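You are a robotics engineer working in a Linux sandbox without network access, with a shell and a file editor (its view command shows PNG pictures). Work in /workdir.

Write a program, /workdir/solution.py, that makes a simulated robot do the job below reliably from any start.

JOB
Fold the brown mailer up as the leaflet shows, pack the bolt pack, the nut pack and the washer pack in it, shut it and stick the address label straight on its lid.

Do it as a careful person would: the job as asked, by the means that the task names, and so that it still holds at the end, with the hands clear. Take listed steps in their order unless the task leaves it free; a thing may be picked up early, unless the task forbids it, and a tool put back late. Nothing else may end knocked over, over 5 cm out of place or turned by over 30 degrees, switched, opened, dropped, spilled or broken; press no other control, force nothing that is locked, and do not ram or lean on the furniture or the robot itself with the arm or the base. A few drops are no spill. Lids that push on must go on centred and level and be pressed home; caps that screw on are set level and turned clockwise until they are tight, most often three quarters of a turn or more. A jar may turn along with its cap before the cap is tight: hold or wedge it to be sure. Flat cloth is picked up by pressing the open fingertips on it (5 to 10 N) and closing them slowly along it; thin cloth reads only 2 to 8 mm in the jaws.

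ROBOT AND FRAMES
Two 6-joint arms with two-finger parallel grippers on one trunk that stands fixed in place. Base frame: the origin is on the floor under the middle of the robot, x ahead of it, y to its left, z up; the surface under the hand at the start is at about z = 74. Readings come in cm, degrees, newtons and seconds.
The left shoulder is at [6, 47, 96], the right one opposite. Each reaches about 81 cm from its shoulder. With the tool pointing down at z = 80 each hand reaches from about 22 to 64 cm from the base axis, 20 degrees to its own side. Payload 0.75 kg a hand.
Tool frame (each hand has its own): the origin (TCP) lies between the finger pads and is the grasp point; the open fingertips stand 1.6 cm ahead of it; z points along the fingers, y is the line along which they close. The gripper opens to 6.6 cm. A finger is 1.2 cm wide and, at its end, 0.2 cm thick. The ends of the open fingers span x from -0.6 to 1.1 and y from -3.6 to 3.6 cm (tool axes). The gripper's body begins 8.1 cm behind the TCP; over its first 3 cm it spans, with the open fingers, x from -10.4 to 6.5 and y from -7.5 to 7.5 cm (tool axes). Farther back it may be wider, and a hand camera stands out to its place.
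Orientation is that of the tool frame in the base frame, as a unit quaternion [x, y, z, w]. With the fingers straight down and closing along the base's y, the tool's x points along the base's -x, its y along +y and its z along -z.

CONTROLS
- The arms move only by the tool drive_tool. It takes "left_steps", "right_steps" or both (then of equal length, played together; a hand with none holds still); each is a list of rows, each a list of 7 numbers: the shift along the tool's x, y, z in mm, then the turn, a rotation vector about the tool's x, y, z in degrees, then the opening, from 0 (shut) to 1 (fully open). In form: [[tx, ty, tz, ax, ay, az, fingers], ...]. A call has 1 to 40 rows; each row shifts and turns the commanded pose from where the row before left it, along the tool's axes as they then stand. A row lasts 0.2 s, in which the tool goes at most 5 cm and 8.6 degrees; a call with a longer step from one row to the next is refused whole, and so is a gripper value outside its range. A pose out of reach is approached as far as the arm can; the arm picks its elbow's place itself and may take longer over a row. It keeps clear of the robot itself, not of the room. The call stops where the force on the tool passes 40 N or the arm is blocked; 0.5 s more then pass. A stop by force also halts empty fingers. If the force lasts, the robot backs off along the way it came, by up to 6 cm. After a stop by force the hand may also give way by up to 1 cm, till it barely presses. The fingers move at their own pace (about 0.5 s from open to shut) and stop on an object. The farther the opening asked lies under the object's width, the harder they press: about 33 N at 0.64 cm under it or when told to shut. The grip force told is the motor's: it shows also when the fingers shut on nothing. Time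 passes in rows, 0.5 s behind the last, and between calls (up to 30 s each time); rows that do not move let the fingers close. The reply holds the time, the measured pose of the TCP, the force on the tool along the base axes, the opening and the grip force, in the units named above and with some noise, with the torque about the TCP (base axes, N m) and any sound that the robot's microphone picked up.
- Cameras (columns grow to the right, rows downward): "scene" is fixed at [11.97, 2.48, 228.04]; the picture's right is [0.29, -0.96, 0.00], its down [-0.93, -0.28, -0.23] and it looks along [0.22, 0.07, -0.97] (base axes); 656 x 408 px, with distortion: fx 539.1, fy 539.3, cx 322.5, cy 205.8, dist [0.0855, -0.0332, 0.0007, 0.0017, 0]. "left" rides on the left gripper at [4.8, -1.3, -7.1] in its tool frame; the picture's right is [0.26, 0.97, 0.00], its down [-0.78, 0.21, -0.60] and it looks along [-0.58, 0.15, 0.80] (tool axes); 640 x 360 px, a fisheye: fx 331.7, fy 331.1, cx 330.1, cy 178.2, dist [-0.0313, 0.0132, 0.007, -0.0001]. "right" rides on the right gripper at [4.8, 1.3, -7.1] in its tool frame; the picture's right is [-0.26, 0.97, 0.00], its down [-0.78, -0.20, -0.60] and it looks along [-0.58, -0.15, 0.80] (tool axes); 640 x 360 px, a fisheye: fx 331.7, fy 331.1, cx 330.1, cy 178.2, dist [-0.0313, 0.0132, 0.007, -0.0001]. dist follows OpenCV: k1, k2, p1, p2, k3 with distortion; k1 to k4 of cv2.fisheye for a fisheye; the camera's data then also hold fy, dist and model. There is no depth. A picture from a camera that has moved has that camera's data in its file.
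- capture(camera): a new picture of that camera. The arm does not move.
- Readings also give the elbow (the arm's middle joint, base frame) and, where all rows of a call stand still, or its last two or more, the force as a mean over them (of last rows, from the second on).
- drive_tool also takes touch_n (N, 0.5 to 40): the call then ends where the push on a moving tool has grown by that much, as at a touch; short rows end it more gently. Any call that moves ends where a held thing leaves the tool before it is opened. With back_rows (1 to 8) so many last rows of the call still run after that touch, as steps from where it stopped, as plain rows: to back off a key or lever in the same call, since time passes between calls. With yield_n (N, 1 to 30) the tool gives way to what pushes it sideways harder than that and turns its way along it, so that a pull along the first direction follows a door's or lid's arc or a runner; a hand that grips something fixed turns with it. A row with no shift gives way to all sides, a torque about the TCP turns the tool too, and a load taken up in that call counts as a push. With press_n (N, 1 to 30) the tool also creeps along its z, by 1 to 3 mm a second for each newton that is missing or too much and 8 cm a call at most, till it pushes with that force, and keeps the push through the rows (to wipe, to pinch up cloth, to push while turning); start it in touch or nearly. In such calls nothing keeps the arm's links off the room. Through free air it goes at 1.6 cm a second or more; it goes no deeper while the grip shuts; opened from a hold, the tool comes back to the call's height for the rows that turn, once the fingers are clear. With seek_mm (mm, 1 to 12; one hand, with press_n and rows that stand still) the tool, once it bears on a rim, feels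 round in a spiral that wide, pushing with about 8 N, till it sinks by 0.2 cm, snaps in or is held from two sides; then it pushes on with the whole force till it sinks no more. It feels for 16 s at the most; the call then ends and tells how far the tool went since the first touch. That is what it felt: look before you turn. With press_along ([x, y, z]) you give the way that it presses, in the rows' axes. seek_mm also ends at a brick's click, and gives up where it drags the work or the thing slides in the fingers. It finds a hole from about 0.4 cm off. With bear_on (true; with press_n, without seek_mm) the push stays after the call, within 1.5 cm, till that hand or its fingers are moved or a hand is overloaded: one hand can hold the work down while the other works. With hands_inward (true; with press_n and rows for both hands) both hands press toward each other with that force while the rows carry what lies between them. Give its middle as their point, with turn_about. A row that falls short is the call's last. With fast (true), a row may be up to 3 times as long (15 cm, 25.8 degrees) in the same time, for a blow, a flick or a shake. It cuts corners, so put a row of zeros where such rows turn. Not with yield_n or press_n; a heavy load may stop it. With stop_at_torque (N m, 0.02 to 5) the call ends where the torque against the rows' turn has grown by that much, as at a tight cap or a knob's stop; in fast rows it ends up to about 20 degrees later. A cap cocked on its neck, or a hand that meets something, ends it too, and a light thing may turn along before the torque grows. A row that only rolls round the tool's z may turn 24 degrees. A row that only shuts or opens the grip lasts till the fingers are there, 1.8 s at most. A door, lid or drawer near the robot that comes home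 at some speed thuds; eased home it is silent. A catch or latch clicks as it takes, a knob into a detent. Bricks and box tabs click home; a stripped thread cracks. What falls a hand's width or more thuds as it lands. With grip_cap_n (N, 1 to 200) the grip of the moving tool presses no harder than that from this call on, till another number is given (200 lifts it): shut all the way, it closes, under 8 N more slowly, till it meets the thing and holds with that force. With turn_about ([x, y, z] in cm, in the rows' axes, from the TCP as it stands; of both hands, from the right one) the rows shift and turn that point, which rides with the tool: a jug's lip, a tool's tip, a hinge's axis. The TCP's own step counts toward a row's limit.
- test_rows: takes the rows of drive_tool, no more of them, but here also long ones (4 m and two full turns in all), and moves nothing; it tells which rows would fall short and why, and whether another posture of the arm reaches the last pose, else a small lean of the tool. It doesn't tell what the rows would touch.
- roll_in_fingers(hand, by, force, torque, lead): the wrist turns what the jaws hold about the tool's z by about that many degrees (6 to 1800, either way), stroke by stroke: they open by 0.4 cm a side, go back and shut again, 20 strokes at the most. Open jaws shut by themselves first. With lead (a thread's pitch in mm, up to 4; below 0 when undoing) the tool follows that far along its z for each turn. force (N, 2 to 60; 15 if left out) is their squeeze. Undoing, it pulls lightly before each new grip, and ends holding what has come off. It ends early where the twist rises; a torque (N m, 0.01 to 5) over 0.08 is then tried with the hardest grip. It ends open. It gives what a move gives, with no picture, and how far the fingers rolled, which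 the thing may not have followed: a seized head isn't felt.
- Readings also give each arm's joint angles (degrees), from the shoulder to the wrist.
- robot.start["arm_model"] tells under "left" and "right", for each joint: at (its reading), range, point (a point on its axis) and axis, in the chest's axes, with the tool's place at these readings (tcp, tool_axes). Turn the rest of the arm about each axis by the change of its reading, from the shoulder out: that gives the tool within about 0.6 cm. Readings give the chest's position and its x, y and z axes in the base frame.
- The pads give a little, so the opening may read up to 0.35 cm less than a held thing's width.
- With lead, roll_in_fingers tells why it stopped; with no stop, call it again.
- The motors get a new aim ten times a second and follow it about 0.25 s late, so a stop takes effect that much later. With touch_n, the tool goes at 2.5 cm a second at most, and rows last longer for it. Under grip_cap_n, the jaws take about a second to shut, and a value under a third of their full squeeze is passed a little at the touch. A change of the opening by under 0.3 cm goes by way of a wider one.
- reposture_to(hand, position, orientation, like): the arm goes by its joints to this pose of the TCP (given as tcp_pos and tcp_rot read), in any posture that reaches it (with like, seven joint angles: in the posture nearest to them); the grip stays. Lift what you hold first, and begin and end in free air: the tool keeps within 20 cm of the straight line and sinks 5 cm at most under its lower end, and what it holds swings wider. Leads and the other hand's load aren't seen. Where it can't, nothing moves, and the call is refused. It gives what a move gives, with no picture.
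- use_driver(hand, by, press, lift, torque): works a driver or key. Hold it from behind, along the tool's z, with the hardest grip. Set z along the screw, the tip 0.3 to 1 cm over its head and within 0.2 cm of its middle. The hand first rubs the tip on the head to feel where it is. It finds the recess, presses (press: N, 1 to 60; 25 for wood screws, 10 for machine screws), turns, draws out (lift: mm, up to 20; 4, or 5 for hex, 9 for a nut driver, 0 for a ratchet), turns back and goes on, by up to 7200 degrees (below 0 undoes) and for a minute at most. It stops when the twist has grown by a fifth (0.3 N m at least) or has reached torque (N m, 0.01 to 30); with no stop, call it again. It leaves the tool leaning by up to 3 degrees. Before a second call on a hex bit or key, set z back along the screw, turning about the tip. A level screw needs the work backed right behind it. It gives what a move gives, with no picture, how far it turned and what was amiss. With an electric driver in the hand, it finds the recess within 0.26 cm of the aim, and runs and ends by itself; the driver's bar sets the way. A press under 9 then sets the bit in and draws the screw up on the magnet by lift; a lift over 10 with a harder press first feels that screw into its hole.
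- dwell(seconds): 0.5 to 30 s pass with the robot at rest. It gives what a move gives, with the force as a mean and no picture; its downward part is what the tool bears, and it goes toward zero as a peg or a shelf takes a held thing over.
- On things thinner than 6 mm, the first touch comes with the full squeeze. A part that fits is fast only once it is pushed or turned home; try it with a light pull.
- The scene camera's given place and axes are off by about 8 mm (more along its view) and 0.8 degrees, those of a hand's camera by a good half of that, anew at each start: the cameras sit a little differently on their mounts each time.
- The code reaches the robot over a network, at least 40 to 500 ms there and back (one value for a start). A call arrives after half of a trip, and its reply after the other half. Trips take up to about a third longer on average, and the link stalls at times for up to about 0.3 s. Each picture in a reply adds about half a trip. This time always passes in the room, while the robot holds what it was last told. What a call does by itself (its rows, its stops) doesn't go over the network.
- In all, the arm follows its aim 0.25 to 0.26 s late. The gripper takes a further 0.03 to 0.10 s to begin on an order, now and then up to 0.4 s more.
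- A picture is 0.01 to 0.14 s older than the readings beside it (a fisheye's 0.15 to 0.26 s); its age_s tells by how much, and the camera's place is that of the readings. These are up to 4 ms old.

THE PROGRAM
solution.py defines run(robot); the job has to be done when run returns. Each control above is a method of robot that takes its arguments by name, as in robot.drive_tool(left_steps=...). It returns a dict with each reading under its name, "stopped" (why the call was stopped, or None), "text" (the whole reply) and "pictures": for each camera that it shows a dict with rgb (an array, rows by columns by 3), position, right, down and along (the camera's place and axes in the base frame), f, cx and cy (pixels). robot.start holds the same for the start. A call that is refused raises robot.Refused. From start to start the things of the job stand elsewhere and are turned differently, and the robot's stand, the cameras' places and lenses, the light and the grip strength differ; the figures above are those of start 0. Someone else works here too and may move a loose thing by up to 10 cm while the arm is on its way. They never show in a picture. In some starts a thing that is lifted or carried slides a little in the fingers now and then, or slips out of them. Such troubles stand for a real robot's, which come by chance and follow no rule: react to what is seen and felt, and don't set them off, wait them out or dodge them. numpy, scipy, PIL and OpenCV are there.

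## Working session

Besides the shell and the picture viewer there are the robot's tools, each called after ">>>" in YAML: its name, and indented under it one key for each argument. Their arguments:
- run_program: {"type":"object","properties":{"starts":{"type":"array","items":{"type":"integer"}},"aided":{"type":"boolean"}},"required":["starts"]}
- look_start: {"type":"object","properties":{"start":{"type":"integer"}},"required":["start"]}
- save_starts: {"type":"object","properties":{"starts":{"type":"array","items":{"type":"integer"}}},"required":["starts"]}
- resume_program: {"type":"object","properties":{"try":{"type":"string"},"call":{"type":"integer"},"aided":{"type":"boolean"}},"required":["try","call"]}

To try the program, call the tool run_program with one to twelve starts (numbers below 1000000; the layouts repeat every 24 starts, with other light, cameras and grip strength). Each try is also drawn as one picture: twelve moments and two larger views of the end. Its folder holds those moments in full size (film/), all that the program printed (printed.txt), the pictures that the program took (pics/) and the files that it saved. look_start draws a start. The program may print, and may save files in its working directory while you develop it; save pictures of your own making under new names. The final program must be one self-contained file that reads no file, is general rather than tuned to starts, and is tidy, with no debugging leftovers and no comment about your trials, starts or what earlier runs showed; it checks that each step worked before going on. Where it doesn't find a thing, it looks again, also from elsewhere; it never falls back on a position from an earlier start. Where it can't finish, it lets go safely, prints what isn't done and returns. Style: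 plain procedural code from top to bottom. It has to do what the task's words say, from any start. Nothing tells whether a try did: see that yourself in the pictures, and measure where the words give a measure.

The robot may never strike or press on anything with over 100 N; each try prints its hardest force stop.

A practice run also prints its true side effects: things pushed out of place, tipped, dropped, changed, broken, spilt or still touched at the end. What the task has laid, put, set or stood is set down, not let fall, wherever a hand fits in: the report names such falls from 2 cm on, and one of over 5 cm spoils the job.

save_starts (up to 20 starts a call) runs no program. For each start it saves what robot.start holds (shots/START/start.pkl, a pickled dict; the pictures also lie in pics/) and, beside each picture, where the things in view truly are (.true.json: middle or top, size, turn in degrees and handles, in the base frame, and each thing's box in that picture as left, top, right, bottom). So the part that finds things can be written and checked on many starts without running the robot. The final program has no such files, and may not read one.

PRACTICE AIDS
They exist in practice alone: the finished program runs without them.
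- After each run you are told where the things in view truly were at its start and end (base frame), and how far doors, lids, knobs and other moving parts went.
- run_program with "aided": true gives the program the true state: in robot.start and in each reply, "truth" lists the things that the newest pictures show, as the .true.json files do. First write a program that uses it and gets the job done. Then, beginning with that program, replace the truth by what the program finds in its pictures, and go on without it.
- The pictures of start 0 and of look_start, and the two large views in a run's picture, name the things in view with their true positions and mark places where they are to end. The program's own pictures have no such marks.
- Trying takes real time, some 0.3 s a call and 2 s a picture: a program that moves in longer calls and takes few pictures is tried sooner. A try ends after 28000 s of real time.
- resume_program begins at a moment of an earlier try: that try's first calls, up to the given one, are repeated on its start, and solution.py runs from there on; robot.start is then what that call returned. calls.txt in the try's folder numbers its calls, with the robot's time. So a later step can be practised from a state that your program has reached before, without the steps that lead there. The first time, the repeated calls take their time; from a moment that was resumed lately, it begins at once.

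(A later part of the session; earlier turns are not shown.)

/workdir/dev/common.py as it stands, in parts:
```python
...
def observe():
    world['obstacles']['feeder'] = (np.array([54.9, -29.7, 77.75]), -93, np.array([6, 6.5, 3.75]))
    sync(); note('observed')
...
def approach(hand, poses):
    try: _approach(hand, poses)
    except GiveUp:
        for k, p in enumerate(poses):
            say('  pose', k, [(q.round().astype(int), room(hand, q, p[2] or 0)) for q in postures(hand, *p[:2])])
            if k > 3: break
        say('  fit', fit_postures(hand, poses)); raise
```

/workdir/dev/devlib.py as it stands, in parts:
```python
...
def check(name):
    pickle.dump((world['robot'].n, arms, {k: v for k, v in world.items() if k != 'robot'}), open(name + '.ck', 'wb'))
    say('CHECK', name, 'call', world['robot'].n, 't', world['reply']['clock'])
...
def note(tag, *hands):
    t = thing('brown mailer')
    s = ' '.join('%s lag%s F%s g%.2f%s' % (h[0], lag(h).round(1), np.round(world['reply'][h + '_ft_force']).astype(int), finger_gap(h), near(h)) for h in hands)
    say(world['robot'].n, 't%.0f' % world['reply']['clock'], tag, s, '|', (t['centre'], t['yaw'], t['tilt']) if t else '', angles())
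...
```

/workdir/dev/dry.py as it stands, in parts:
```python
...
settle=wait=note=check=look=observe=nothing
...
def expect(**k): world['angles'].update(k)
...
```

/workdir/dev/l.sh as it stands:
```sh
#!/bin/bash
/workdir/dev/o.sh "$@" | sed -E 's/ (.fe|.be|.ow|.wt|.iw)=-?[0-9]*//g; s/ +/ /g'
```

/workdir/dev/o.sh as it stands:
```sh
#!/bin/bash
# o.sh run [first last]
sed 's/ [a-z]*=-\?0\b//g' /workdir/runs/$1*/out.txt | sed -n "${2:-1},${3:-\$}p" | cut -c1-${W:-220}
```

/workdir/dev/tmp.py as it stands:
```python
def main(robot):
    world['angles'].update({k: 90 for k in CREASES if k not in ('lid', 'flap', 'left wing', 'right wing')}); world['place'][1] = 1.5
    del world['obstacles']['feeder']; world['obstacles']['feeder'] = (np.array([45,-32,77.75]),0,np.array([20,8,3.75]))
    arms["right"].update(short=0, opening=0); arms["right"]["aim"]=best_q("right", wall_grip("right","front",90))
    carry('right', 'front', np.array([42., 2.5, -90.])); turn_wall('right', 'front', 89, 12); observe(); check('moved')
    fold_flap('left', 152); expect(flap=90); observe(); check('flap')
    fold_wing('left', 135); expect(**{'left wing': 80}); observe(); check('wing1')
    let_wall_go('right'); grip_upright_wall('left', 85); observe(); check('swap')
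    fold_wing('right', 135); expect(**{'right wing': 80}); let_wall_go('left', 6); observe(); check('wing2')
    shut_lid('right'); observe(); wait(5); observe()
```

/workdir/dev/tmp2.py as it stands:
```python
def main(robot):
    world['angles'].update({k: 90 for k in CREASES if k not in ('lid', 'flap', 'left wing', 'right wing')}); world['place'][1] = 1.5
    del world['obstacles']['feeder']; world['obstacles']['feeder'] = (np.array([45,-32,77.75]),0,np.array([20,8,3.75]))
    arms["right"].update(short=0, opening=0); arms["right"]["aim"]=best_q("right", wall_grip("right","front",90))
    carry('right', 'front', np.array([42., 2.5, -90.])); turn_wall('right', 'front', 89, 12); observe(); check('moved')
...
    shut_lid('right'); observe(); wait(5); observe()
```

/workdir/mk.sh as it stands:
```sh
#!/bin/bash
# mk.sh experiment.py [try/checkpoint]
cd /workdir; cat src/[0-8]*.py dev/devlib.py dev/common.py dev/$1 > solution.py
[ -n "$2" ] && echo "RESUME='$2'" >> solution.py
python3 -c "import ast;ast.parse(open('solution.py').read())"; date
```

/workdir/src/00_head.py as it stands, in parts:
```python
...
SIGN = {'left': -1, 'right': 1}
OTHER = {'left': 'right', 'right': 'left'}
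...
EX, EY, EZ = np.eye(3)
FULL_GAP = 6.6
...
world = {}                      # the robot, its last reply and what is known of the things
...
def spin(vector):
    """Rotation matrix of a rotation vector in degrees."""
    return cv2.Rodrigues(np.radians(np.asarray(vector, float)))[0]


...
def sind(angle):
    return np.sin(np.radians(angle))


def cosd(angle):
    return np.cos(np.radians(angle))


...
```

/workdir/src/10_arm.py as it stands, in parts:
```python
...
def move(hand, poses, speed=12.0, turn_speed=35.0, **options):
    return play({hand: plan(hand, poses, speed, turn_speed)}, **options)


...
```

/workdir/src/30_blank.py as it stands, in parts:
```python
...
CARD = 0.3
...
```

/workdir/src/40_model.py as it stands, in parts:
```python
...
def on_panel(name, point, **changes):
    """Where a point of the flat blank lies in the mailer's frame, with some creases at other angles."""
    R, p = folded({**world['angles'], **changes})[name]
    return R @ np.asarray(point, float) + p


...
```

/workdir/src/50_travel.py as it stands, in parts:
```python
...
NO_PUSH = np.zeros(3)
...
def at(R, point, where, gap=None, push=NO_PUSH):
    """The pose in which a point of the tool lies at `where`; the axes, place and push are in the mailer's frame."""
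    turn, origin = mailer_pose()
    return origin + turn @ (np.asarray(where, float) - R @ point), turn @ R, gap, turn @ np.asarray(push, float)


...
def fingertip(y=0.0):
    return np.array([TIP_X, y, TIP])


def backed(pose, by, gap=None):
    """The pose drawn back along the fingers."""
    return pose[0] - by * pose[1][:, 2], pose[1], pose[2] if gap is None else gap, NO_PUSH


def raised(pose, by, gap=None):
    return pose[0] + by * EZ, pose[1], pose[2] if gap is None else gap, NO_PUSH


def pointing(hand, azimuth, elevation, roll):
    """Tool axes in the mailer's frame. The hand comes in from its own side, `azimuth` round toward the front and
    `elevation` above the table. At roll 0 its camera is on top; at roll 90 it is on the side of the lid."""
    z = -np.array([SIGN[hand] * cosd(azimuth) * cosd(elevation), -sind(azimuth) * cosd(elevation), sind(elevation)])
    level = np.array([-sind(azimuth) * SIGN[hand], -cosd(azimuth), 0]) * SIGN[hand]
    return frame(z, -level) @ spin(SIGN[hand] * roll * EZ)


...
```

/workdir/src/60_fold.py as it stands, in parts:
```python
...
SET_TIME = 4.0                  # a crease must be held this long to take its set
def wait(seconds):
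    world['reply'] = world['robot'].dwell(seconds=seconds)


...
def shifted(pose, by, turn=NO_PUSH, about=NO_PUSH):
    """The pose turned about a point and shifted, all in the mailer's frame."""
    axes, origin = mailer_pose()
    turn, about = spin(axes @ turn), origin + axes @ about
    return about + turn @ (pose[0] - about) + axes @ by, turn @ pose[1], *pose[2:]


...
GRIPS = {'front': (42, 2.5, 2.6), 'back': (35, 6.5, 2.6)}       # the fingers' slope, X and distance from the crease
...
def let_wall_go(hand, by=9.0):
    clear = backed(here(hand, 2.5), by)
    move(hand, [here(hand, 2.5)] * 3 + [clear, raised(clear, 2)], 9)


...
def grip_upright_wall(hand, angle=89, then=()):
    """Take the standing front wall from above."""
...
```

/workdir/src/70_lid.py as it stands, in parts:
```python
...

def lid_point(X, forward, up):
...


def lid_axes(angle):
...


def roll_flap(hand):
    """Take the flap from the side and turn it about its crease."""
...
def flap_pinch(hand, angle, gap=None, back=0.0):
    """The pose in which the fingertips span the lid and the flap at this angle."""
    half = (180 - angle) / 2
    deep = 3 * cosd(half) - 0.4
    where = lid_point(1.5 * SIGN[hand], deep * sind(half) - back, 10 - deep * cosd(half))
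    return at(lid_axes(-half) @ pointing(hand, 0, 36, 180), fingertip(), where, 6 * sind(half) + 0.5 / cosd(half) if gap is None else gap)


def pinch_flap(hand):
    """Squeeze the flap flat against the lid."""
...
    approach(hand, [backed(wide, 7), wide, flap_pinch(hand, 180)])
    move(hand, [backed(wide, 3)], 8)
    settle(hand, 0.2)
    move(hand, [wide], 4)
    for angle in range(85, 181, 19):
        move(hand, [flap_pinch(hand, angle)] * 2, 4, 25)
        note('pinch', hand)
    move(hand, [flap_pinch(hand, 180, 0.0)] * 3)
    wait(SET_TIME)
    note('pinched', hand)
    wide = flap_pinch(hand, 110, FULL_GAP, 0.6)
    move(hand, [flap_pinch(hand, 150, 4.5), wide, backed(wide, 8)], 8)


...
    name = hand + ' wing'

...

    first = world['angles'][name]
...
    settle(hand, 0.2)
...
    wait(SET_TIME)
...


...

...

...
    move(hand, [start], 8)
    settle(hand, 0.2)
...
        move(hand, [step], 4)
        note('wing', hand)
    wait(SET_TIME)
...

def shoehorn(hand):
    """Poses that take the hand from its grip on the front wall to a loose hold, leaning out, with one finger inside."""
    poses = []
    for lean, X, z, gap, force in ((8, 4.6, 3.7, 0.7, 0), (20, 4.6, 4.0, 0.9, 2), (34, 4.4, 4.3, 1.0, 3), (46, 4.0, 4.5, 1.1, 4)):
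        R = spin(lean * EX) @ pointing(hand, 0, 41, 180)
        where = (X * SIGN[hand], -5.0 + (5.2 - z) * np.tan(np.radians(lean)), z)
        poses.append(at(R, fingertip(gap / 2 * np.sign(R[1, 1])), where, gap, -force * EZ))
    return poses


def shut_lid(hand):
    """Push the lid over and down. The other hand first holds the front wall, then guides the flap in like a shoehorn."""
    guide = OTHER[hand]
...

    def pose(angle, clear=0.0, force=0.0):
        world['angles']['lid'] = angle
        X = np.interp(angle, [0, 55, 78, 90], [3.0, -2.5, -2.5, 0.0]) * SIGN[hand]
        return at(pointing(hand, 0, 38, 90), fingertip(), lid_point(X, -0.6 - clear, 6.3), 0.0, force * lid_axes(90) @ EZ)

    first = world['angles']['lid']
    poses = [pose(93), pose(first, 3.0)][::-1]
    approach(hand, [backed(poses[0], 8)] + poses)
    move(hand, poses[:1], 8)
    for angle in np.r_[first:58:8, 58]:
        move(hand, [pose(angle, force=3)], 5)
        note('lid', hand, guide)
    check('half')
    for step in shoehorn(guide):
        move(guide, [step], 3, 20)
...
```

```bash
cd /workdir && dev/l.sh 049
```

```text
229 t456 observed | ([42.4, 2.5, 74.1], -85.0, 0) l=-1 tf=83 llw=81 rlw=58
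235 t467 holding l lag[ 0.3 -0.1 -0.1] F[-6 6 16] g0.27 | ([43.1, 2.4, 74.2], -86.0, 0) fw=85 bw=85 l=-1 llw=81
235 t467 observed | ([43.1, 2.4, 74.2], -86.0, 0) fw=85 bw=85 l=-1 llw=81
237 t471 observed | ([41.0, 0.6, 74.1], -90.0, 0) fw=85 bw=85 l=-1 llw=80
CHECK held call 237 t 470.8
244 t480 pinch r lag[ 0.2 -0.1 -0.3] F[16 8 -4] g4.94 | ([41.0, 0.5, 74.2], -90.0, 0) fw=86 bw=85 l=5 tf=86 llw=80 rlw=58
245 t481 pinch r lag[ 0.4 -0.1 0. ] F[13 8 -3] g4.32 | ([41.0, 0.5, 74.1], -90.0, 0) fw=86 bw=85 l=6 tf=97 llw=80 rlw=58
246 t482 pinch r lag[0.4 0. 0.2] F[13 6 -1] g3.46 | ([41.0, 0.5, 74.1], -90.0, 0) fw=86 bw=85 l=5 tf=116 llw=80 rlw=58
247 t483 pinch r lag[0.4 0.1 0.5] F[10 6 1] g2.46 | ([41.0, 0.5, 74.1], -90.0, 0) fw=86 bw=85 l=3 tf=130 llw=80 rlw=58
 >> 248 ['stopped in row 3 (right hand): the held thing left the tool; the commanded pose is now the measured one']
 >> 250 ['stopped (right hand): the held thing left the tool; the commanded pose is now the measured one']
252 t488 pinch r lag[0.5 0.1 0.4] F[6 2 1] g1.62 | ([41.1, 0.5, 74.1], -90.0, 0) fw=86 bw=85 l=2 tf=150 llw=80 rlw=58
253 t489 pinch r lag[0.5 0.1 0.4] F[10 4 0] g0.62 | ([41.1, 0.5, 74.1], -90.0, 0) fw=86 bw=85 l=2 tf=172 llw=80 rlw=58
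255 t500 pinched r lag[0.4 0.1 0.4] F[6 3 0] g0.62 | ([41.1, 0.5, 74.1], -90.0, 0) fw=86 bw=85 l=2 tf=172 llw=80 rlw=58
256 t503 observed | ([41.1, 0.5, 74.2], -90.0, 0) fw=86 bw=85 tf=104 llw=80 rlw=58
CHECK flap call 256 t 502.7
262 t514 lid r lag[-0.3 0.3 -0.2] F[11 6 -4] g0.00 l lag[ 0.2 0. -0.1] F[-1 0 11] g0.24 | ([41.1, 0.5, 74.2], -90.0, 1) fw=87 l=8 tf=104 llw=80 rlw=58
263 t515 lid r lag[-0. -0.1 -0.2] F[12 4 -3] g0.00 l lag[ 0.1 0. -0.1] F[ 0 1 12] g0.24 | ([41.1, 0.5, 74.4], -90.0, 3) fw=89 l=11 tf=104 llw=80 rlw=58
264 t516 lid r lag[ 0.1 -0.2 -0.2] F[11 4 -3] g0.00 l lag[ 0.1 0. -0.1] F[-1 1 12] g0.24 | ([41.0, 0.5, 74.6], -90.0, 6) fw=92 bw=92 l=14 tf=104 llw=80 rlw=58
265 t517 lid r lag[-0.1 -0.1 -0.2] F[11 4 -2] g0.00 l lag[ 0.1 0. -0.2] F[-2 1 12] g0.24 | ([41.0, 0.5, 74.7], -90.0, 6) fw=92 bw=92 l=22 tf=104 llw=80 rlw=58
266 t518 lid r lag[ 0.8 -0.7 -0. ] F[9 0 3] g0.00 l lag[ 0.1 0. -0.2] F[-1 2 11] g0.24 | ([41.0, 0.5, 74.7], -90.0, 6) fw=92 bw=92 l=23 tf=104 llw=80 rlw=58
267 t519 lid r lag[ 1.6 -1.2 0.3] F[ 8 -4 6] g0.00 l lag[ 0.1 0. -0.2] F[-1 2 12] g0.24 | ([40.9, 0.4, 74.7], -91.0, 6) fw=92 bw=92 l=23 tf=104 llw=81 rlw=58
268 t520 lid r lag[ 2.5 -1.8 0.7] F[ 5 -7 10] g0.00 l lag[ 0.1 0. -0.2] F[-2 2 11] g0.24 | ([40.9, 0.4, 74.7], -91.0, 6) fw=92 bw=92 l=23 tf=104 llw=80 rlw=58
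269 t521 lid r lag[ 3.2 -2.2 1.1] F[ 5 -9 14] g0.00 BODY lid 0.4 l lag[ 0. 0. -0.2] F[-2 3 12] g0.24 | ([40.9, 0.4, 74.7], -91.0, 6) fw=92 bw=92 l=24 tf=104 llw=80 rlw=58
270 t522 lid r lag[ 3.4 -2.1 1.2] F[ 8 -8 14] g0.00 BODY lid 0.4 l lag[ 0. 0. -0.2] F[-2 3 11] g0.24 | ([40.9, 0.4, 74.7], -91.0, 6) fw=92 bw=92 l=24 tf=104 llw=80 rlw=58
CHECK half call 270 t 521.6
271 t523 horn r lag[ 1. -0.7 -0.1] F[8 1 4] g0.00 BODY right wing -1.0 l lag[-1.4 -0.3 -0.6] F[-4 0 2] g0.78 | ([39.1, 0.6, 74.4], -101.0, 3) fw=92 bw=92 l=30 tf=103 llw=80 rlw=57
272 t525 horn r lag[ 1. -0.7 -0.2] F[6 0 4] g0.00 BODY right wing -1.1 l lag[-1.4 -0.3 -0.7] F[ 2 -6 -2] g1.00 | ([39.2, 0.5, 74.9], -103.0, 9) fw=92 bw=92 l=30 tf=103 llw=80 rlw=57
273 t526 horn r lag[ 1.1 -0.8 -0.1] F[6 0 3] g0.00 BODY right wing -1.1 l lag[-1.5 -0.1 -0.9] F[-4 3 6] g1.11 | ([39.6, 0.8, 75.6], -99.0, 16) fw=92 bw=92 l=28 tf=103 llw=80 rlw=57
274 t528 horn r lag[ 1.2 -0.8 0. ] F[6 0 5] g0.00 BODY right wing -1.0 l lag[-1.5 -0. -1.1] F[-5 3 6] g1.32 | ([39.8, 0.5, 75.9], -99.0, 20) fw=91 bw=92 l=27 tf=103 llw=80 rlw=57
275 t528 lid r lag[ 1.5 -0.7 0.5] F[7 0 7] g0.00 BODY right wing -1.0 l lag[-1.5 -0. -1.1] F[-5 4 6] g1.32 | ([39.8, 0.5, 75.9], -99.0, 20) fw=91 bw=92 l=24 tf=103 llw=80 rlw=57
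276 t529 lid r lag[ 1.9 -0.7 1. ] F[8 0 8] g0.00 BODY right wing -1.1 l lag[-1.5 -0. -1.1] F[-5 4 7] g1.32 | ([39.8, 0.5, 75.9], -99.0, 20) fw=91 bw=92 l=24 tf=103 llw=80 rlw=57
277 t530 lid r lag[ 2.3 -0.6 1.4] F[ 9 0 11] g0.00 BODY right wing -1.4 l lag[-1.5 -0. -1.1] F[-6 4 7] g1.32 | ([39.8, 0.5, 75.9], -99.0, 20) fw=91 bw=92 l=24 tf=103 llw=80 rlw=57
278 t531 lid r lag[ 2.6 -0.5 1.8] F[13 5 10] g0.00 BODY lid -1.4 l lag[-1.7 -0.2 -1.1] F[-7 4 7] g1.32 | ([39.6, 0.3, 75.7], -100.0, 18) fw=89 bw=92 l=28 tf=103 llw=80 rlw=57
CHECK entered call 278 t 530.8
279 t534 out r lag[ 1. -0.8 -0.2] F[ 3 -1 4] g0.00 BODY right wing -1.7 l lag[-0.7 0. -0.6] F[ 1 -3 -10] g1.27 | ([37.2, 5.6, 75.6], -105.0, 8) fw=85 bw=92 l=14 rlw=57
 >> 280 ['stopped in row 2 (left hand): the held thing left the tool; the commanded pose is now the measured one']
282 t537 lid r lag[ 0.1 -0.5 -0.9] F[ 7 4 -5] g0.00 BODY right wing -2.1 | ([36.0, 4.5, 74.1], -119.0, 0) fw=85 bw=92 l=13 tf=103 rlw=57
283 t538 lid r lag[-0.5 -0.5 -1.3] F[ 5 6 -4] g0.00 BODY right wing -1.3 | ([35.7, 4.6, 74.1], -120.0, 0) fw=85 bw=92 l=13 rlw=57
284 t538 lid r lag[-0.7 -0.8 -2.2] F[1 1 3] g0.00 BODY right wing -1.5 | ([35.7, 4.6, 74.1], -120.0, 0) fw=85 bw=92 l=13 rlw=57
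286 t547 let go r lag[-0.2 0.1 0. ] F[ 6 6 -4] g0.00 | ([35.7, 4.6, 74.1], -120.0, 0) fw=85 bw=92 l=13 tf=103 llw=80 rlw=57
286 t547 observed | ([35.7, 4.6, 74.1], -120.0, 0) fw=85 bw=92 l=13 tf=103 llw=80 rlw=57
287 t552 observed | ([35.7, 4.6, 74.1], -120.0, 0) fw=85 bw=92 l=13 tf=103 llw=80 rlw=57
```

```bash
cd /workdir && python3 - <<'E'
s=open('src/70_lid.py').read()
s=s.replace('''def lid_point(X, forward, up):
    """A point given from the lid's crease: toward the inside and along the lid. The back wall is taken as upright."""
    return on_panel('lid', (X, 10.15 + up, CARD / 2 + forward), back=90)


def lid_axes(angle):
    return spin((angle + world['angles']['lid']) * EX)
''','''def lid_point(X, forward, up):
    """A point given from the lid's crease: toward the inside and along the lid."""
    return on_panel('lid', (X, 10.15 + up, CARD / 2 + forward))


def lid_axes(angle):
    return spin((angle + world['angles']['lid'] + world['angles']['back'] - 90) * EX)
''')
a=s.index("def fold_wing"); b=s.index("def shoehorn")
s=s[:a]+'''def turn_wing(hand):
    """Take a wing from the side and turn it past square."""
    name = hand + ' wing'

    def pose(angle, gap=0.0):
        where = lid_point(SIGN[hand] * (7.47 + 2.3 * cosd(angle)), 2.3 * sind(angle), 5.4)
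        return at(lid_axes(0) @ pointing(hand, angle, 20, 180), fingertip(), where, gap)

    first = world['angles'][name]
    world['angles']['back'] = 86
    arc = [pose(angle) for angle in np.r_[first:118:12, 118]]
    approach(hand, [raised(backed(pose(first, 4.5), 1), 7), pose(first, 4.5)] + arc)
    move(hand, [pose(first, 4.5)], 8)
    settle(hand, 0.2)
    move(hand, arc[:1] * 4 + arc, 5, 25)
    note('turned', hand, OTHER[hand])
    wait(SET_TIME)
    move(hand, [pose(angle) for angle in np.arange(118, 60, -14)] + [pose(62, 1.6)] * 3 + [backed(pose(62, 1.6), 6)], 8)
    world['angles'][name] = 62


def pinch_wing(hand):
    """The front finger pushes the wing on round; the rear one backs the lid."""
    R = lid_axes(0) @ pointing(hand, 0, 26, 180)

    def pose(angle, clear=0.0):
        X = 7.47 + 2.9 * cosd(angle) + (0.4 + clear) * sind(angle)
        forward = 2.9 * sind(angle) - (0.3 + clear) * cosd(angle)
        gap = forward + np.interp(angle, [118, 135], [1.5, 0.2])
        return at(R, fingertip(-gap / 2 * np.sign(R[1, 1])), lid_point(X * SIGN[hand], forward, 5.2), gap, (-SIGN[hand] * 1.5 * (angle > 80), 0, 0))

    start = shifted(pose(70), 2.5 * SIGN[hand] * EX)
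    arc = [pose(angle) for angle in (70, 85, 100, 115, 128, 140, 152)]
    approach(hand, [raised(backed(start, 3), 2), start] + arc)
    move(hand, [start], 8)
    settle(hand, 0.2)
    for step in arc:
        move(hand, [step], 4)
        note('wing', hand)
    wait(SET_TIME)
    clear = shifted((*arc[-1][:2], FULL_GAP, NO_PUSH), -1.3 * EY)
    move(hand, [clear, clear, backed(clear, 9)], 8)


'''+s[b:]
s=s.replace("""    wide = flap_pinch(hand, 85, FULL_GAP, 0.6)
""","""    world['angles']['back'] = 87
    wide = flap_pinch(hand, 85, FULL_GAP, 0.3)
""").replace("""    guide = OTHER[hand]

    def pose(angle, clear""","""    guide = OTHER[hand]
    world['angles']['back'] = 92

    def pose(angle, clear""").replace("pose(first, 2.5)][::-1]","pose(first, 3.0)][::-1]")
open('src/70_lid.py','w').write(s)
E
cat > dev/e24.py <<'E'
def main(robot):
    observe()
    roll_flap('left'); pinch_flap('left'); expect(flap=104); observe(); check('flap')
    turn_wing('left'); observe(); check('turned1'); pinch_wing('left'); expect(**{'left wing': 85}); observe(); check('wing1')
    let_wall_go('right'); GRIPS['front'] = (47, 4.6, 3.4); grip_upright_wall('left', 88, shoehorn('left')); observe(); check('swap')
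    turn_wing('right'); observe(); check('turned2'); pinch_wing('right'); expect(**{'right wing': 85}); observe(); check('wing2')
    shut_lid('right'); observe(); wait(5); observe()
E
(head -5 dev/tmp.py; tail -n +3 dev/e24.py) > dev/tmp2.py && ./mk.sh e24.py 045_start20/moved && python3 dev/dry.py tmp2.py 42 turn_wing | grep -v 'shut_lid\|_flap'
```

```text
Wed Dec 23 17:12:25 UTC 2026Traceback (most recent call last):
  File "/workdir/dev/dry.py", line 5, in <module>
    if len(sys.argv)>3: world['angles'].update(eval(sys.argv[3]))
                        ~~~~~~~~~~~~~~~~~~~~~~^^^^^^^^^^^^^^^^^^^
TypeError: 'function' object is not iterable
```

```bash
cd /workdir && python3 dev/dry.py tmp2.py 42 '{}' turn_wing | grep -v 'shut_lid\|_flap'
```

```text
r carry carry 6 [  45   42   98   87   32 -120] q4min 31 right top -0.3 right inner -0.3 right outer -0.0 right front ear 0.0 front 0.1
r turn_wall turn_wall 4 [  45   42   99   88   31 -122] q4min 30 front 0.1 right top 0.2 right inner 0.2 right outer 0.3 right front ear 0.5
l swing_to turn_wing 1 [ 20  50  57  62  85 -64] q4min 85 
l swing_to turn_wing 8 [ 19  25  81 -17  10  -2] q4min 9 
l swing_to turn_wing 8 [ 18  32  96 -97 -65  60] q4min 0 
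l turn_wing turn_wing 5 [ 19  42  95 -92 -64  50] q4min 63 
l turn_wing turn_wing 34 [ 65  52  70 112 -80 -61] q4min 38 flap 0.1 left wing 0.6 OTHER 0.8
l turn_wing turn_wing 16 [ 53  19 133  35 -42 -15] q4min 39 flap 0.1 OTHER 0.8
l pinch_wing pinch_wing 1 [  23   40   94   84   58 -123] q4min 57 left wing 0.0
l pinch_wing pinch_wing 1 [  24   41   93   84   57 -123] q4min 56 left wing -0.7
l pinch_wing pinch_wing 1 [  25   41   93   85   56 -122] q4min 56 left wing -0.8
l pinch_wing pinch_wing 1 [  25   41   92   85   56 -122] q4min 55 left wing -0.9 lid 0.6
l pinch_wing pinch_wing 1 [  26   42   91   85   56 -121] q4min 55 left wing -0.7 lid 0.4
r let_wall_go let_wall_go 12 [  39   25  111   77   36 -114] q4min 30 right top 0.2 right inner 0.2 right outer 0.3 front 0.6 right front ear 0.6
l grip_upright_wall grip_upright_wall 6 [ 40  34 110 -97 -31  57] q4min 30 left top 0.1 left inner 0.1 left outer 0.5 left front ear 0.6
l grip_upright_wall grip_upright_wall 6 [ 40  34 110 -97 -31  57] q4min 30 left top 0.1 left inner 0.1 front 0.4 left front ear 0.4 left outer 0.5
r swing_to turn_wing 1 [  39   25  111   77   36 -114] q4min 36 
r swing_to turn_wing 8 [ 24  35  91 -94 -61  63] q4min 5 
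r turn_wing turn_wing 5 [ 25  45  90 -89 -60  53] q4min 59 
r turn_wing turn_wing 34 [ 67  62  49 114 -86 -70] q4min 33 flap 0.1 right wing 0.6 OTHER 1.4
r turn_wing turn_wing 16 [ 58  24 123  45 -40 -23] q4min 36 flap 0.1 OTHER 1.4
r pinch_wing pinch_wing 1 [  29   43   87   85   54 -119] q4min 53 right wing 0.0
r pinch_wing pinch_wing 1 [  29   44   86   85   53 -118] q4min 53 right wing -0.7
r pinch_wing pinch_wing 1 [  30   44   86   85   53 -117] q4min 52 right wing -0.8
r pinch_wing pinch_wing 1 [  31   44   85   86   52 -117] q4min 52 right wing -0.9 lid 0.6
r pinch_wing pinch_wing 1 [  31   45   84   85   52 -116] q4min 52 right wing -0.7 lid 0.4
time 147.20000000000002
```

```bash
cd /workdir && sed -i 's/np.r_\[first:118:12, 118\]/np.r_[first:110:12, 110]/; s/np.arange(118, 60, -14)/np.arange(110, 60, -12)/' src/70_lid.py && ./mk.sh e24.py 045_start20/moved
```

```text
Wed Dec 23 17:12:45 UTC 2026
```

>>> resume_program:
  try: "045_start20"
  call: 187
  aided: true

```text
start 20: the program ran to its end; ended at 577 s after 103 calls; force stops 0; side effects: none; picture: runs/050_start20/film.png
truly, at the start (base frame, cm): brown mailer middle [40.9, -0.7, 74.1], turned -88.0 degrees; bolt pack middle [57.6, 14.9, 75.0], turned 19.0 degrees; brown mailer inside top [41.3, -0.7, 74.3], turned -88.0 degrees; nut pack middle [45.2, 23.0, 74.9], turned 88.0 degrees; washer pack middle [64.6, 41.4, 74.9], turned 117.0 degrees; address label middle [50.4, -29.4, 81.5], turned -93.0 degrees; brown mailer right front ear middle [33.7, -11.4, 74.1], turned to -0.0 degrees (shut 90.0, open 0.0); brown mailer front wall middle [33.3, -0.9, 74.1], turned to 0.0 degrees (shut 90.0, open 0.0); brown mailer left front ear middle [33.1, 9.5, 74.1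], turned to -0.0 degrees (shut 90.0, open 0.0); brown mailer right outer wall middle [41.2, -11.8, 74.1], turned to -0.0 degrees (shut 90.0, open 0.0); brown mailer left inner wall middle [40.4, 16.0, 74.1], turned to 0.0 degrees (shut 90.0, open 0.0); brown mailer left wall top middle [40.5, 13.2, 74.1], turned to -0.0 degrees (shut 90.0, open 0.0); brown mailer right wall top middle [41.3, -14.6, 74.1], turned to -0.0 degrees (shut 90.0, open 0.0); brown mailer left outer wall middle [40.6, 10.4, 74.1], turned to -0.0 degrees (shut 90.0, open 0.0); brown mailer right inner wall middle [41.3, -17.4, 74.1], turned to 0.0 degrees (shut 90.0, open 0.0); brown mailer right back ear middle [48.7, -11.0, 74.1], turned to 0.0 degrees (shut 90.0, open 0.0)
truly, at the end (base frame, cm): brown mailer middle [36.9, 6.1, 74.1], turned -122.0 degrees; bolt pack middle [57.7, 18.6, 75.0], turned -1.0 degrees; nut pack middle [49.1, 25.9, 74.9], turned 66.0 degrees; washer pack middle [64.6, 41.4, 74.9], turned 117.0 degrees; address label middle [50.4, -29.4, 81.5], turned -93.0 degrees; brown mailer front wall middle [32.3, 9.0, 76.6], turned to 84.2 degrees (shut 90.0, open 0.0); brown mailer left front ear middle [38.6, 14.8, 76.7], turned to 89.4 degrees (shut 90.0, open 0.0); brown mailer left wall top middle [41.3, 13.1, 79.2], turned to 86.1 degrees (shut 90.0, open 0.0); brown mailer left lid wing middle [41.8, 12.0, 82.8], turned to 86.2 degrees (shut 90.0, open 0.0); brown mailer tuck flap middle [35.4, 7.0, 87.1], turned to 82.8 degrees (shut 90.0, open 0.0); brown mailer left inner wall middle [41.1, 12.8, 76.8], turned to 93.0 degrees (shut 90.0, open 0.0); brown mailer left outer wall middle [41.4, 13.4, 76.7], turned to 89.4 degrees (shut 90.0, open 0.0); brown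 mailer lid middle [39.1, 4.7, 83.5], turned to 27.1 degrees (shut 90.0, open 0.0); brown mailer right lid wing middle [33.7, -0.9, 82.8], turned to 85.2 degrees (shut 90.0, open 0.0); brown mailer back wall middle [41.2, 3.4, 76.7], turned to 91.5 degrees (shut 90.0, open 0.0); brown mailer right wall top middle [32.5, -0.9, 79.1], turned to 92.8 degrees (shut 90.0, open 0.0)
truly, parts that move: brown mailer right front ear turns from 90 (shut) to 0 (open) degrees: -0 at the start, -0 to 89.4 on the way, 89.4 at the end; brown mailer front wall turns from 90 (shut) to 0 (open) degrees: 0 at the start, 0 to 91.5 on the way, 84.2 at the end; brown mailer left front ear turns from 90 (shut) to 0 (open) degrees: -0 at the start, -0 to 89.5 on the way, 89.4 at the end; brown mailer right outer wall turns from 90 (shut) to 0 (open) degrees: -0 at the start, -0 to 89.4 on the way, 89.4 at the end; brown mailer left inner wall turns from 90 (shut) to 0 (open) degrees: 0 at the start, 0 to 98 on the way, 93 at the end; brown mailer left wall top turns from 90 (shut) to 0 (open) degrees: -0 at the start, -0 to 86.1 on the way, 86.1 at the end; brown mailer right wall top turns from 90 (shut) to 0 (open) degrees: -0 at the start, -0 to 93.9 on the way, 92.8 at the end; brown mailer left outer wall turns from 90 (shut) to 0 (open) degrees: -0 at the start, -0 to 89.5 on the way, 89.4 at the end
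```

```bash
cd /workdir && dev/l.sh 050
```

```text
187 t374 observed | ([41.7, 2.2, 74.2], -90.0, 1) fw=90 bw=90
191 t387 flap l lag[-0.6 -0.2 -0.5] F[-9 3 6] g0.19 r lag[-0. 0.1 0. ] F[3 3 7] g0.19 | ([41.7, 2.0, 74.1], -91.0, 0) fw=89 l=9 tf=143 llw=-30
201 t407 pinch l lag[ 0.1 0. -0.4] F[13 -7 -4] g4.94 | ([41.7, 2.0, 74.2], -91.0, 0) fw=88 bw=85 l=4 tf=91 llw=-14
202 t408 pinch l lag[ 0.2 0.1 -0.3] F[14 -5 -2] g4.35 | ([41.7, 2.0, 74.1], -91.0, 0) fw=88 bw=86 l=3 tf=105 llw=-14
203 t410 pinch l lag[0.3 0.1 0. ] F[12 -4 -2] g3.48 | ([41.7, 2.0, 74.1], -91.0, 0) fw=88 bw=86 l=3 tf=120 llw=-14
204 t411 pinch l lag[ 0.3 -0. 0.2] F[11 -4 0] g2.51 | ([41.7, 2.0, 74.1], -91.0, 0) fw=88 bw=86 l=1 tf=135 llw=-14
205 t412 pinch l lag[0.2 0. 0.1] F[ 6 -3 0] g1.54 | ([41.7, 2.0, 74.1], -91.0, 0) fw=88 bw=86 tf=154 llw=-14
206 t414 pinch l lag[0.2 0.1 0.1] F[2 0 0] g0.65 | ([41.7, 2.0, 74.1], -91.0, 0) fw=88 bw=85 l=1 tf=172 llw=-14
208 t420 pinched l lag[0.1 0. 0.1] F[ 7 -2 0] g0.57 | ([41.7, 2.0, 74.1], -91.0, 0) fw=88 bw=85 l=2 tf=172 llw=-14
209 t423 observed | ([41.7, 2.0, 74.2], -91.0, 0) fw=88 bw=85 tf=103 llw=-14
CHECK flap call 209 t 422.9
215 t440 turned l lag[ 0.1 0.2 -0.2] F[-4 11 1] g0.19 r lag[-0. -0. 0.] F[ 0 0 10] g0.22 | ([41.8, 1.8, 74.2], -92.0, 1) fw=88 l=1 tf=103 llw=110
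217 t448 observed | ([41.8, 1.9, 74.2], -92.0, 0) fw=88 bw=85 llw=63
CHECK turned1 call 217 t 448.2
222 t456 wing l lag[ 0.1 0.3 -0.2] F[-8 4 4] g4.10 | ([41.8, 1.9, 74.2], -92.0, 0) fw=88 l=2 llw=64
223 t457 wing l lag[-0.1 -0.1 -0.1] F[-6 5 3] g4.40 | ([41.8, 1.9, 74.2], -92.0, 0) fw=88 l=1 tf=103 llw=86
224 t458 wing l lag[-0.1 -0. -0.1] F[-8 4 4] g4.40 | ([41.8, 1.9, 74.2], -92.0, 0) fw=88 tf=103 llw=99
225 t459 wing l lag[ 0. 0.1 -0.1] F[-7 6 4] g4.21 | ([41.8, 1.9, 74.1], -92.0, 0) fw=88 l=-1 tf=103 llw=111
226 t460 wing l lag[ 0.1 0.3 -0.1] F[-6 5 3] g3.24 | ([41.8, 1.9, 74.2], -92.0, 0) fw=88 l=-2 tf=103 llw=121
227 t461 wing l lag[ 0.1 0.1 -0.2] F[-8 6 4] g2.65 | ([41.8, 1.9, 74.1], -92.0, 0) fw=88 l=-1 tf=103 llw=133
228 t462 wing l lag[ 0.1 0.2 -0.1] F[-9 7 2] g1.62 | ([41.8, 1.9, 74.2], -92.0, 0) fw=88 tf=103 llw=150
230 t469 observed | ([41.8, 1.8, 74.2], -92.0, 0) fw=88 bw=85 llw=86
CHECK wing1 call 230 t 469.0
238 t485 holding l lag[-0.2 -0.1 0. ] F[ 6 -5 4] g0.24 | ([42.2, 1.9, 74.3], -92.0, 2) fw=88 llw=86
238 t485 observed | ([42.2, 1.9, 74.3], -92.0, 2) fw=88 llw=86
CHECK swap call 238 t 484.7
245 t499 turned r lag[-0.1 0.3 -0.1] F[ -6 -11 2] g0.19 l lag[-0.3 0. -0. ] F[ 1 -2 5] g0.27 | ([42.3, 2.1, 74.3], -91.0, 2) fw=86 tf=103 rlw=110
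247 t508 observed | ([42.3, 2.1, 74.2], -91.0, 1) fw=86 llw=86 rlw=61
CHECK turned2 call 247 t 507.9
251 t515 wing r lag[ 0.1 -0.1 0.1] F[-8 -5 3] g4.10 | ([42.2, 2.1, 74.2], -91.0, 0) fw=86 l=1 rlw=67
252 t516 wing r lag[0. 0.1 0.2] F[-7 -6 3] g4.40 | ([42.2, 2.1, 74.2], -91.0, 0) fw=86 l=1 tf=103 rlw=86
253 t517 wing r lag[ 0.1 -0.1 0.3] F[-8 -6 3] g4.40 | ([42.2, 2.1, 74.2], -91.0, 0) fw=86 l=1 tf=103 rlw=98
254 t518 wing r lag[ 0.2 -0.1 0.2] F[-6 -6 4] g4.27 | ([42.2, 2.1, 74.2], -91.0, 0) fw=86 tf=103 rlw=113
255 t519 wing r lag[ 0.2 -0.1 0.1] F[-8 -7 4] g3.16 | ([42.3, 2.1, 74.2], -91.0, 0) fw=86 l=-1 tf=103 rlw=124
256 t520 wing r lag[ 0.3 -0.2 0.2] F[-9 -8 2] g2.32 | ([42.3, 2.2, 74.2], -90.0, 0) fw=86 l=-2 tf=103 rlw=133
257 t521 wing r lag[0.2 0. 0.1] F[-2 -4 2] g1.81 | ([42.4, 2.3, 74.2], -90.0, 0) fw=86 tf=103 rlw=148
259 t528 observed | ([42.3, 2.3, 74.2], -91.0, 0) fw=86 bw=85 l=1 llw=86 rlw=85
CHECK wing2 call 259 t 527.8
264 t538 lid r lag[-0.3 0.1 0.1] F[10 4 -3] g0.00 l lag[-0.3 0.2 -0. ] F[0 0 7] g0.27 | ([42.3, 2.2, 74.4], -91.0, 2) fw=88 l=8 tf=103 llw=86 rlw=85
265 t538 lid r lag[-0.1 -0. -0.1] F[11 4 -4] g0.00 l lag[-0.3 0.2 -0. ] F[0 1 7] g0.27 | ([42.2, 2.2, 74.6], -91.0, 5) fw=90 bw=92 l=12 tf=103 llw=86 rlw=85
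266 t540 lid r lag[ 0.1 -0.2 -0.1] F[12 5 -3] g0.00 l lag[-0.3 0.2 -0.1] F[0 2 8] g0.27 | ([42.2, 2.2, 74.7], -91.0, 7) fw=92 bw=92 l=15 tf=103 llw=86 rlw=85
267 t540 lid r lag[-0.1 -0.1 0. ] F[ 9 3 -2] g0.00 l lag[-0.3 0.2 -0.1] F[0 2 9] g0.27 | ([42.1, 2.2, 74.8], -92.0, 7) fw=92 bw=92 l=22 tf=103 llw=86 rlw=85
268 t542 lid r lag[ 0.9 -0.8 0.2] F[ 9 -1 6] g0.00 l lag[-0.3 0.2 -0.1] F[0 1 8] g0.27 | ([42.1, 2.1, 74.8], -92.0, 7) fw=92 bw=92 l=22 tf=103 llw=86 rlw=85
269 t542 lid r lag[ 1.7 -1.4 0.5] F[ 3 -8 9] g0.00 l lag[-0.3 0.2 -0.1] F[-2 2 8] g0.27 | ([42.1, 2.1, 74.8], -92.0, 7) fw=92 bw=92 l=22 tf=103 llw=86 rlw=85
270 t544 lid r lag[ 2.6 -1.7 0.8] F[ 2 -10 10] g0.00 BODY right wing 0.3 l lag[-0.4 0.2 -0.1] F[0 2 9] g0.27 | ([42.1, 2.1, 74.8], -92.0, 7) fw=92 bw=92 l=22 tf=103 llw=86 rlw=85
271 t544 lid r lag[ 3.4 -2.1 1.2] F[ 4 -10 11] g0.00 BODY lid 0.1 l lag[-0.4 0.2 -0.1] F[0 3 8] g0.27 | ([42.0, 2.1, 74.8], -92.0, 7) fw=92 bw=92 l=23 tf=103 llw=86 rlw=85
272 t545 lid r lag[ 3.5 -2. 1.1] F[12 -3 10] g0.00 BODY lid 0.1 l lag[-0.4 0.2 -0.1] F[0 3 8] g0.24 | ([42.0, 2.1, 74.7], -93.0, 6) fw=92 bw=92 l=23 tf=103 llw=86 rlw=85
CHECK half call 272 t 545.2
273 t547 horn r lag[ 0.8 -0.5 0. ] F[ 4 -1 4] g0.00 BODY lid -0.1 l lag[-0.9 -0.3 -0.1] F[-3 0 4] g0.84 | ([40.7, 1.8, 74.1], -101.0, 0) fw=91 bw=92 l=42 tf=102 llw=86 rlw=86
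274 t549 horn r lag[ 0.6 -0.3 0. ] F[ 4 -1 6] g0.00 BODY lid -0.2 l lag[-1.1 -0.2 -0.4] F[-2 -1 0] g1.11 | ([40.6, 1.6, 74.6], -103.0, 5) fw=91 bw=92 l=43 tf=95 llw=86 rlw=86
275 t550 horn r lag[ 0.7 -0.4 0. ] F[ 2 -1 5] g0.00 BODY lid -0.0 l lag[-1. -0.1 -0.5] F[-3 3 7] g1.24 | ([41.0, 1.3, 74.9], -101.0, 8) fw=91 bw=92 l=44 tf=79 llw=87 rlw=87
276 t552 horn r lag[ 0.7 -0.4 0.1] F[ 3 -2 6] g0.00 BODY lid 0.3 l lag[-1.1 0. -0.6] F[-4 3 7] g1.38 | ([41.4, 1.1, 75.2], -99.0, 11) fw=89 bw=92 l=47 tf=67 llw=87 rlw=87
277 t552 lid r lag[ 0.9 -0.4 0.4] F[7 2 6] g0.00 BODY lid 0.3 l lag[-1.1 0. -0.6] F[-3 2 8] g1.38 | ([41.5, 1.1, 75.2], -99.0, 11) fw=88 bw=92 l=48 tf=67 llw=87 rlw=87
278 t553 lid r lag[ 1.3 -0.4 0.9] F[4 0 8] g0.00 BODY lid 0.2 l lag[-1.1 0. -0.6] F[-3 1 7] g1.38 | ([41.5, 1.1, 75.1], -99.0, 11) fw=88 bw=92 l=48 tf=66 llw=87 rlw=87
279 t554 lid r lag[ 1.6 -0.4 1.4] F[7 2 9] g0.00 BODY lid 0.2 l lag[-1.1 -0. -0.6] F[-3 2 7] g1.38 | ([41.5, 1.1, 75.1], -99.0, 10) fw=87 bw=92 l=49 tf=64 llw=87 rlw=87
280 t555 lid r lag[ 1.9 -0.4 1.6] F[10 6 11] g0.00 BODY lid 0.5 l lag[-1.1 -0. -0.6] F[-4 0 6] g1.38 | ([41.5, 1.1, 74.8], -99.0, 7) fw=84 bw=92 l=52 tf=56 llw=87 rlw=87
CHECK entered call 280 t 554.8
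281 t557 out r lag[ 1.3 -0.9 0.1] F[3 0 5] g0.00 BODY right wing -1.5 l lag[-1.1 0. -1. ] F[ 1 -5 -10] g1.38 | ([38.3, 6.8, 75.6], -100.0, 8) fw=84 bw=92 l=28 rlw=85
 >> 282 ['stopped in row 2 (left hand): the held thing left the tool; the commanded pose is now the measured one']
 >> 283 ['stopped (left hand): the held thing left the tool; the commanded pose is now the measured one']
285 t561 lid r lag[ 0. -0.7 -0.8] F[ 3 0 -3] g0.00 BODY flap -1.3 | ([37.1, 6.0, 74.1], -121.0, 0) fw=84 bw=92 l=27 tf=83 llw=86 rlw=85
286 t562 lid r lag[-0.5 -0.4 -1.2] F[ 5 5 -1] g0.00 BODY right wing -1.3 | ([36.9, 6.1, 74.1], -122.0, 0) fw=84 bw=92 l=27 llw=86 rlw=85
287 t563 lid r lag[-0.3 -1.1 -2.2] F[-1 0 3] g0.00 BODY flap -1.3 | ([36.9, 6.1, 74.1], -122.0, 0) fw=84 bw=92 l=27 llw=86 rlw=85
289 t572 let go r lag[-0. 0.1 -0.1] F[ 7 6 -4] g0.00 | ([36.9, 6.1, 74.1], -122.0, 0) fw=84 bw=92 l=27 tf=83 llw=86 rlw=85
289 t572 observed | ([36.9, 6.1, 74.1], -122.0, 0) fw=84 bw=92 l=27 tf=83 llw=86 rlw=85
290 t577 observed | ([36.9, 6.1, 74.1], -122.0, 0) fw=84 bw=92 l=27 tf=83 llw=86 rlw=85
```

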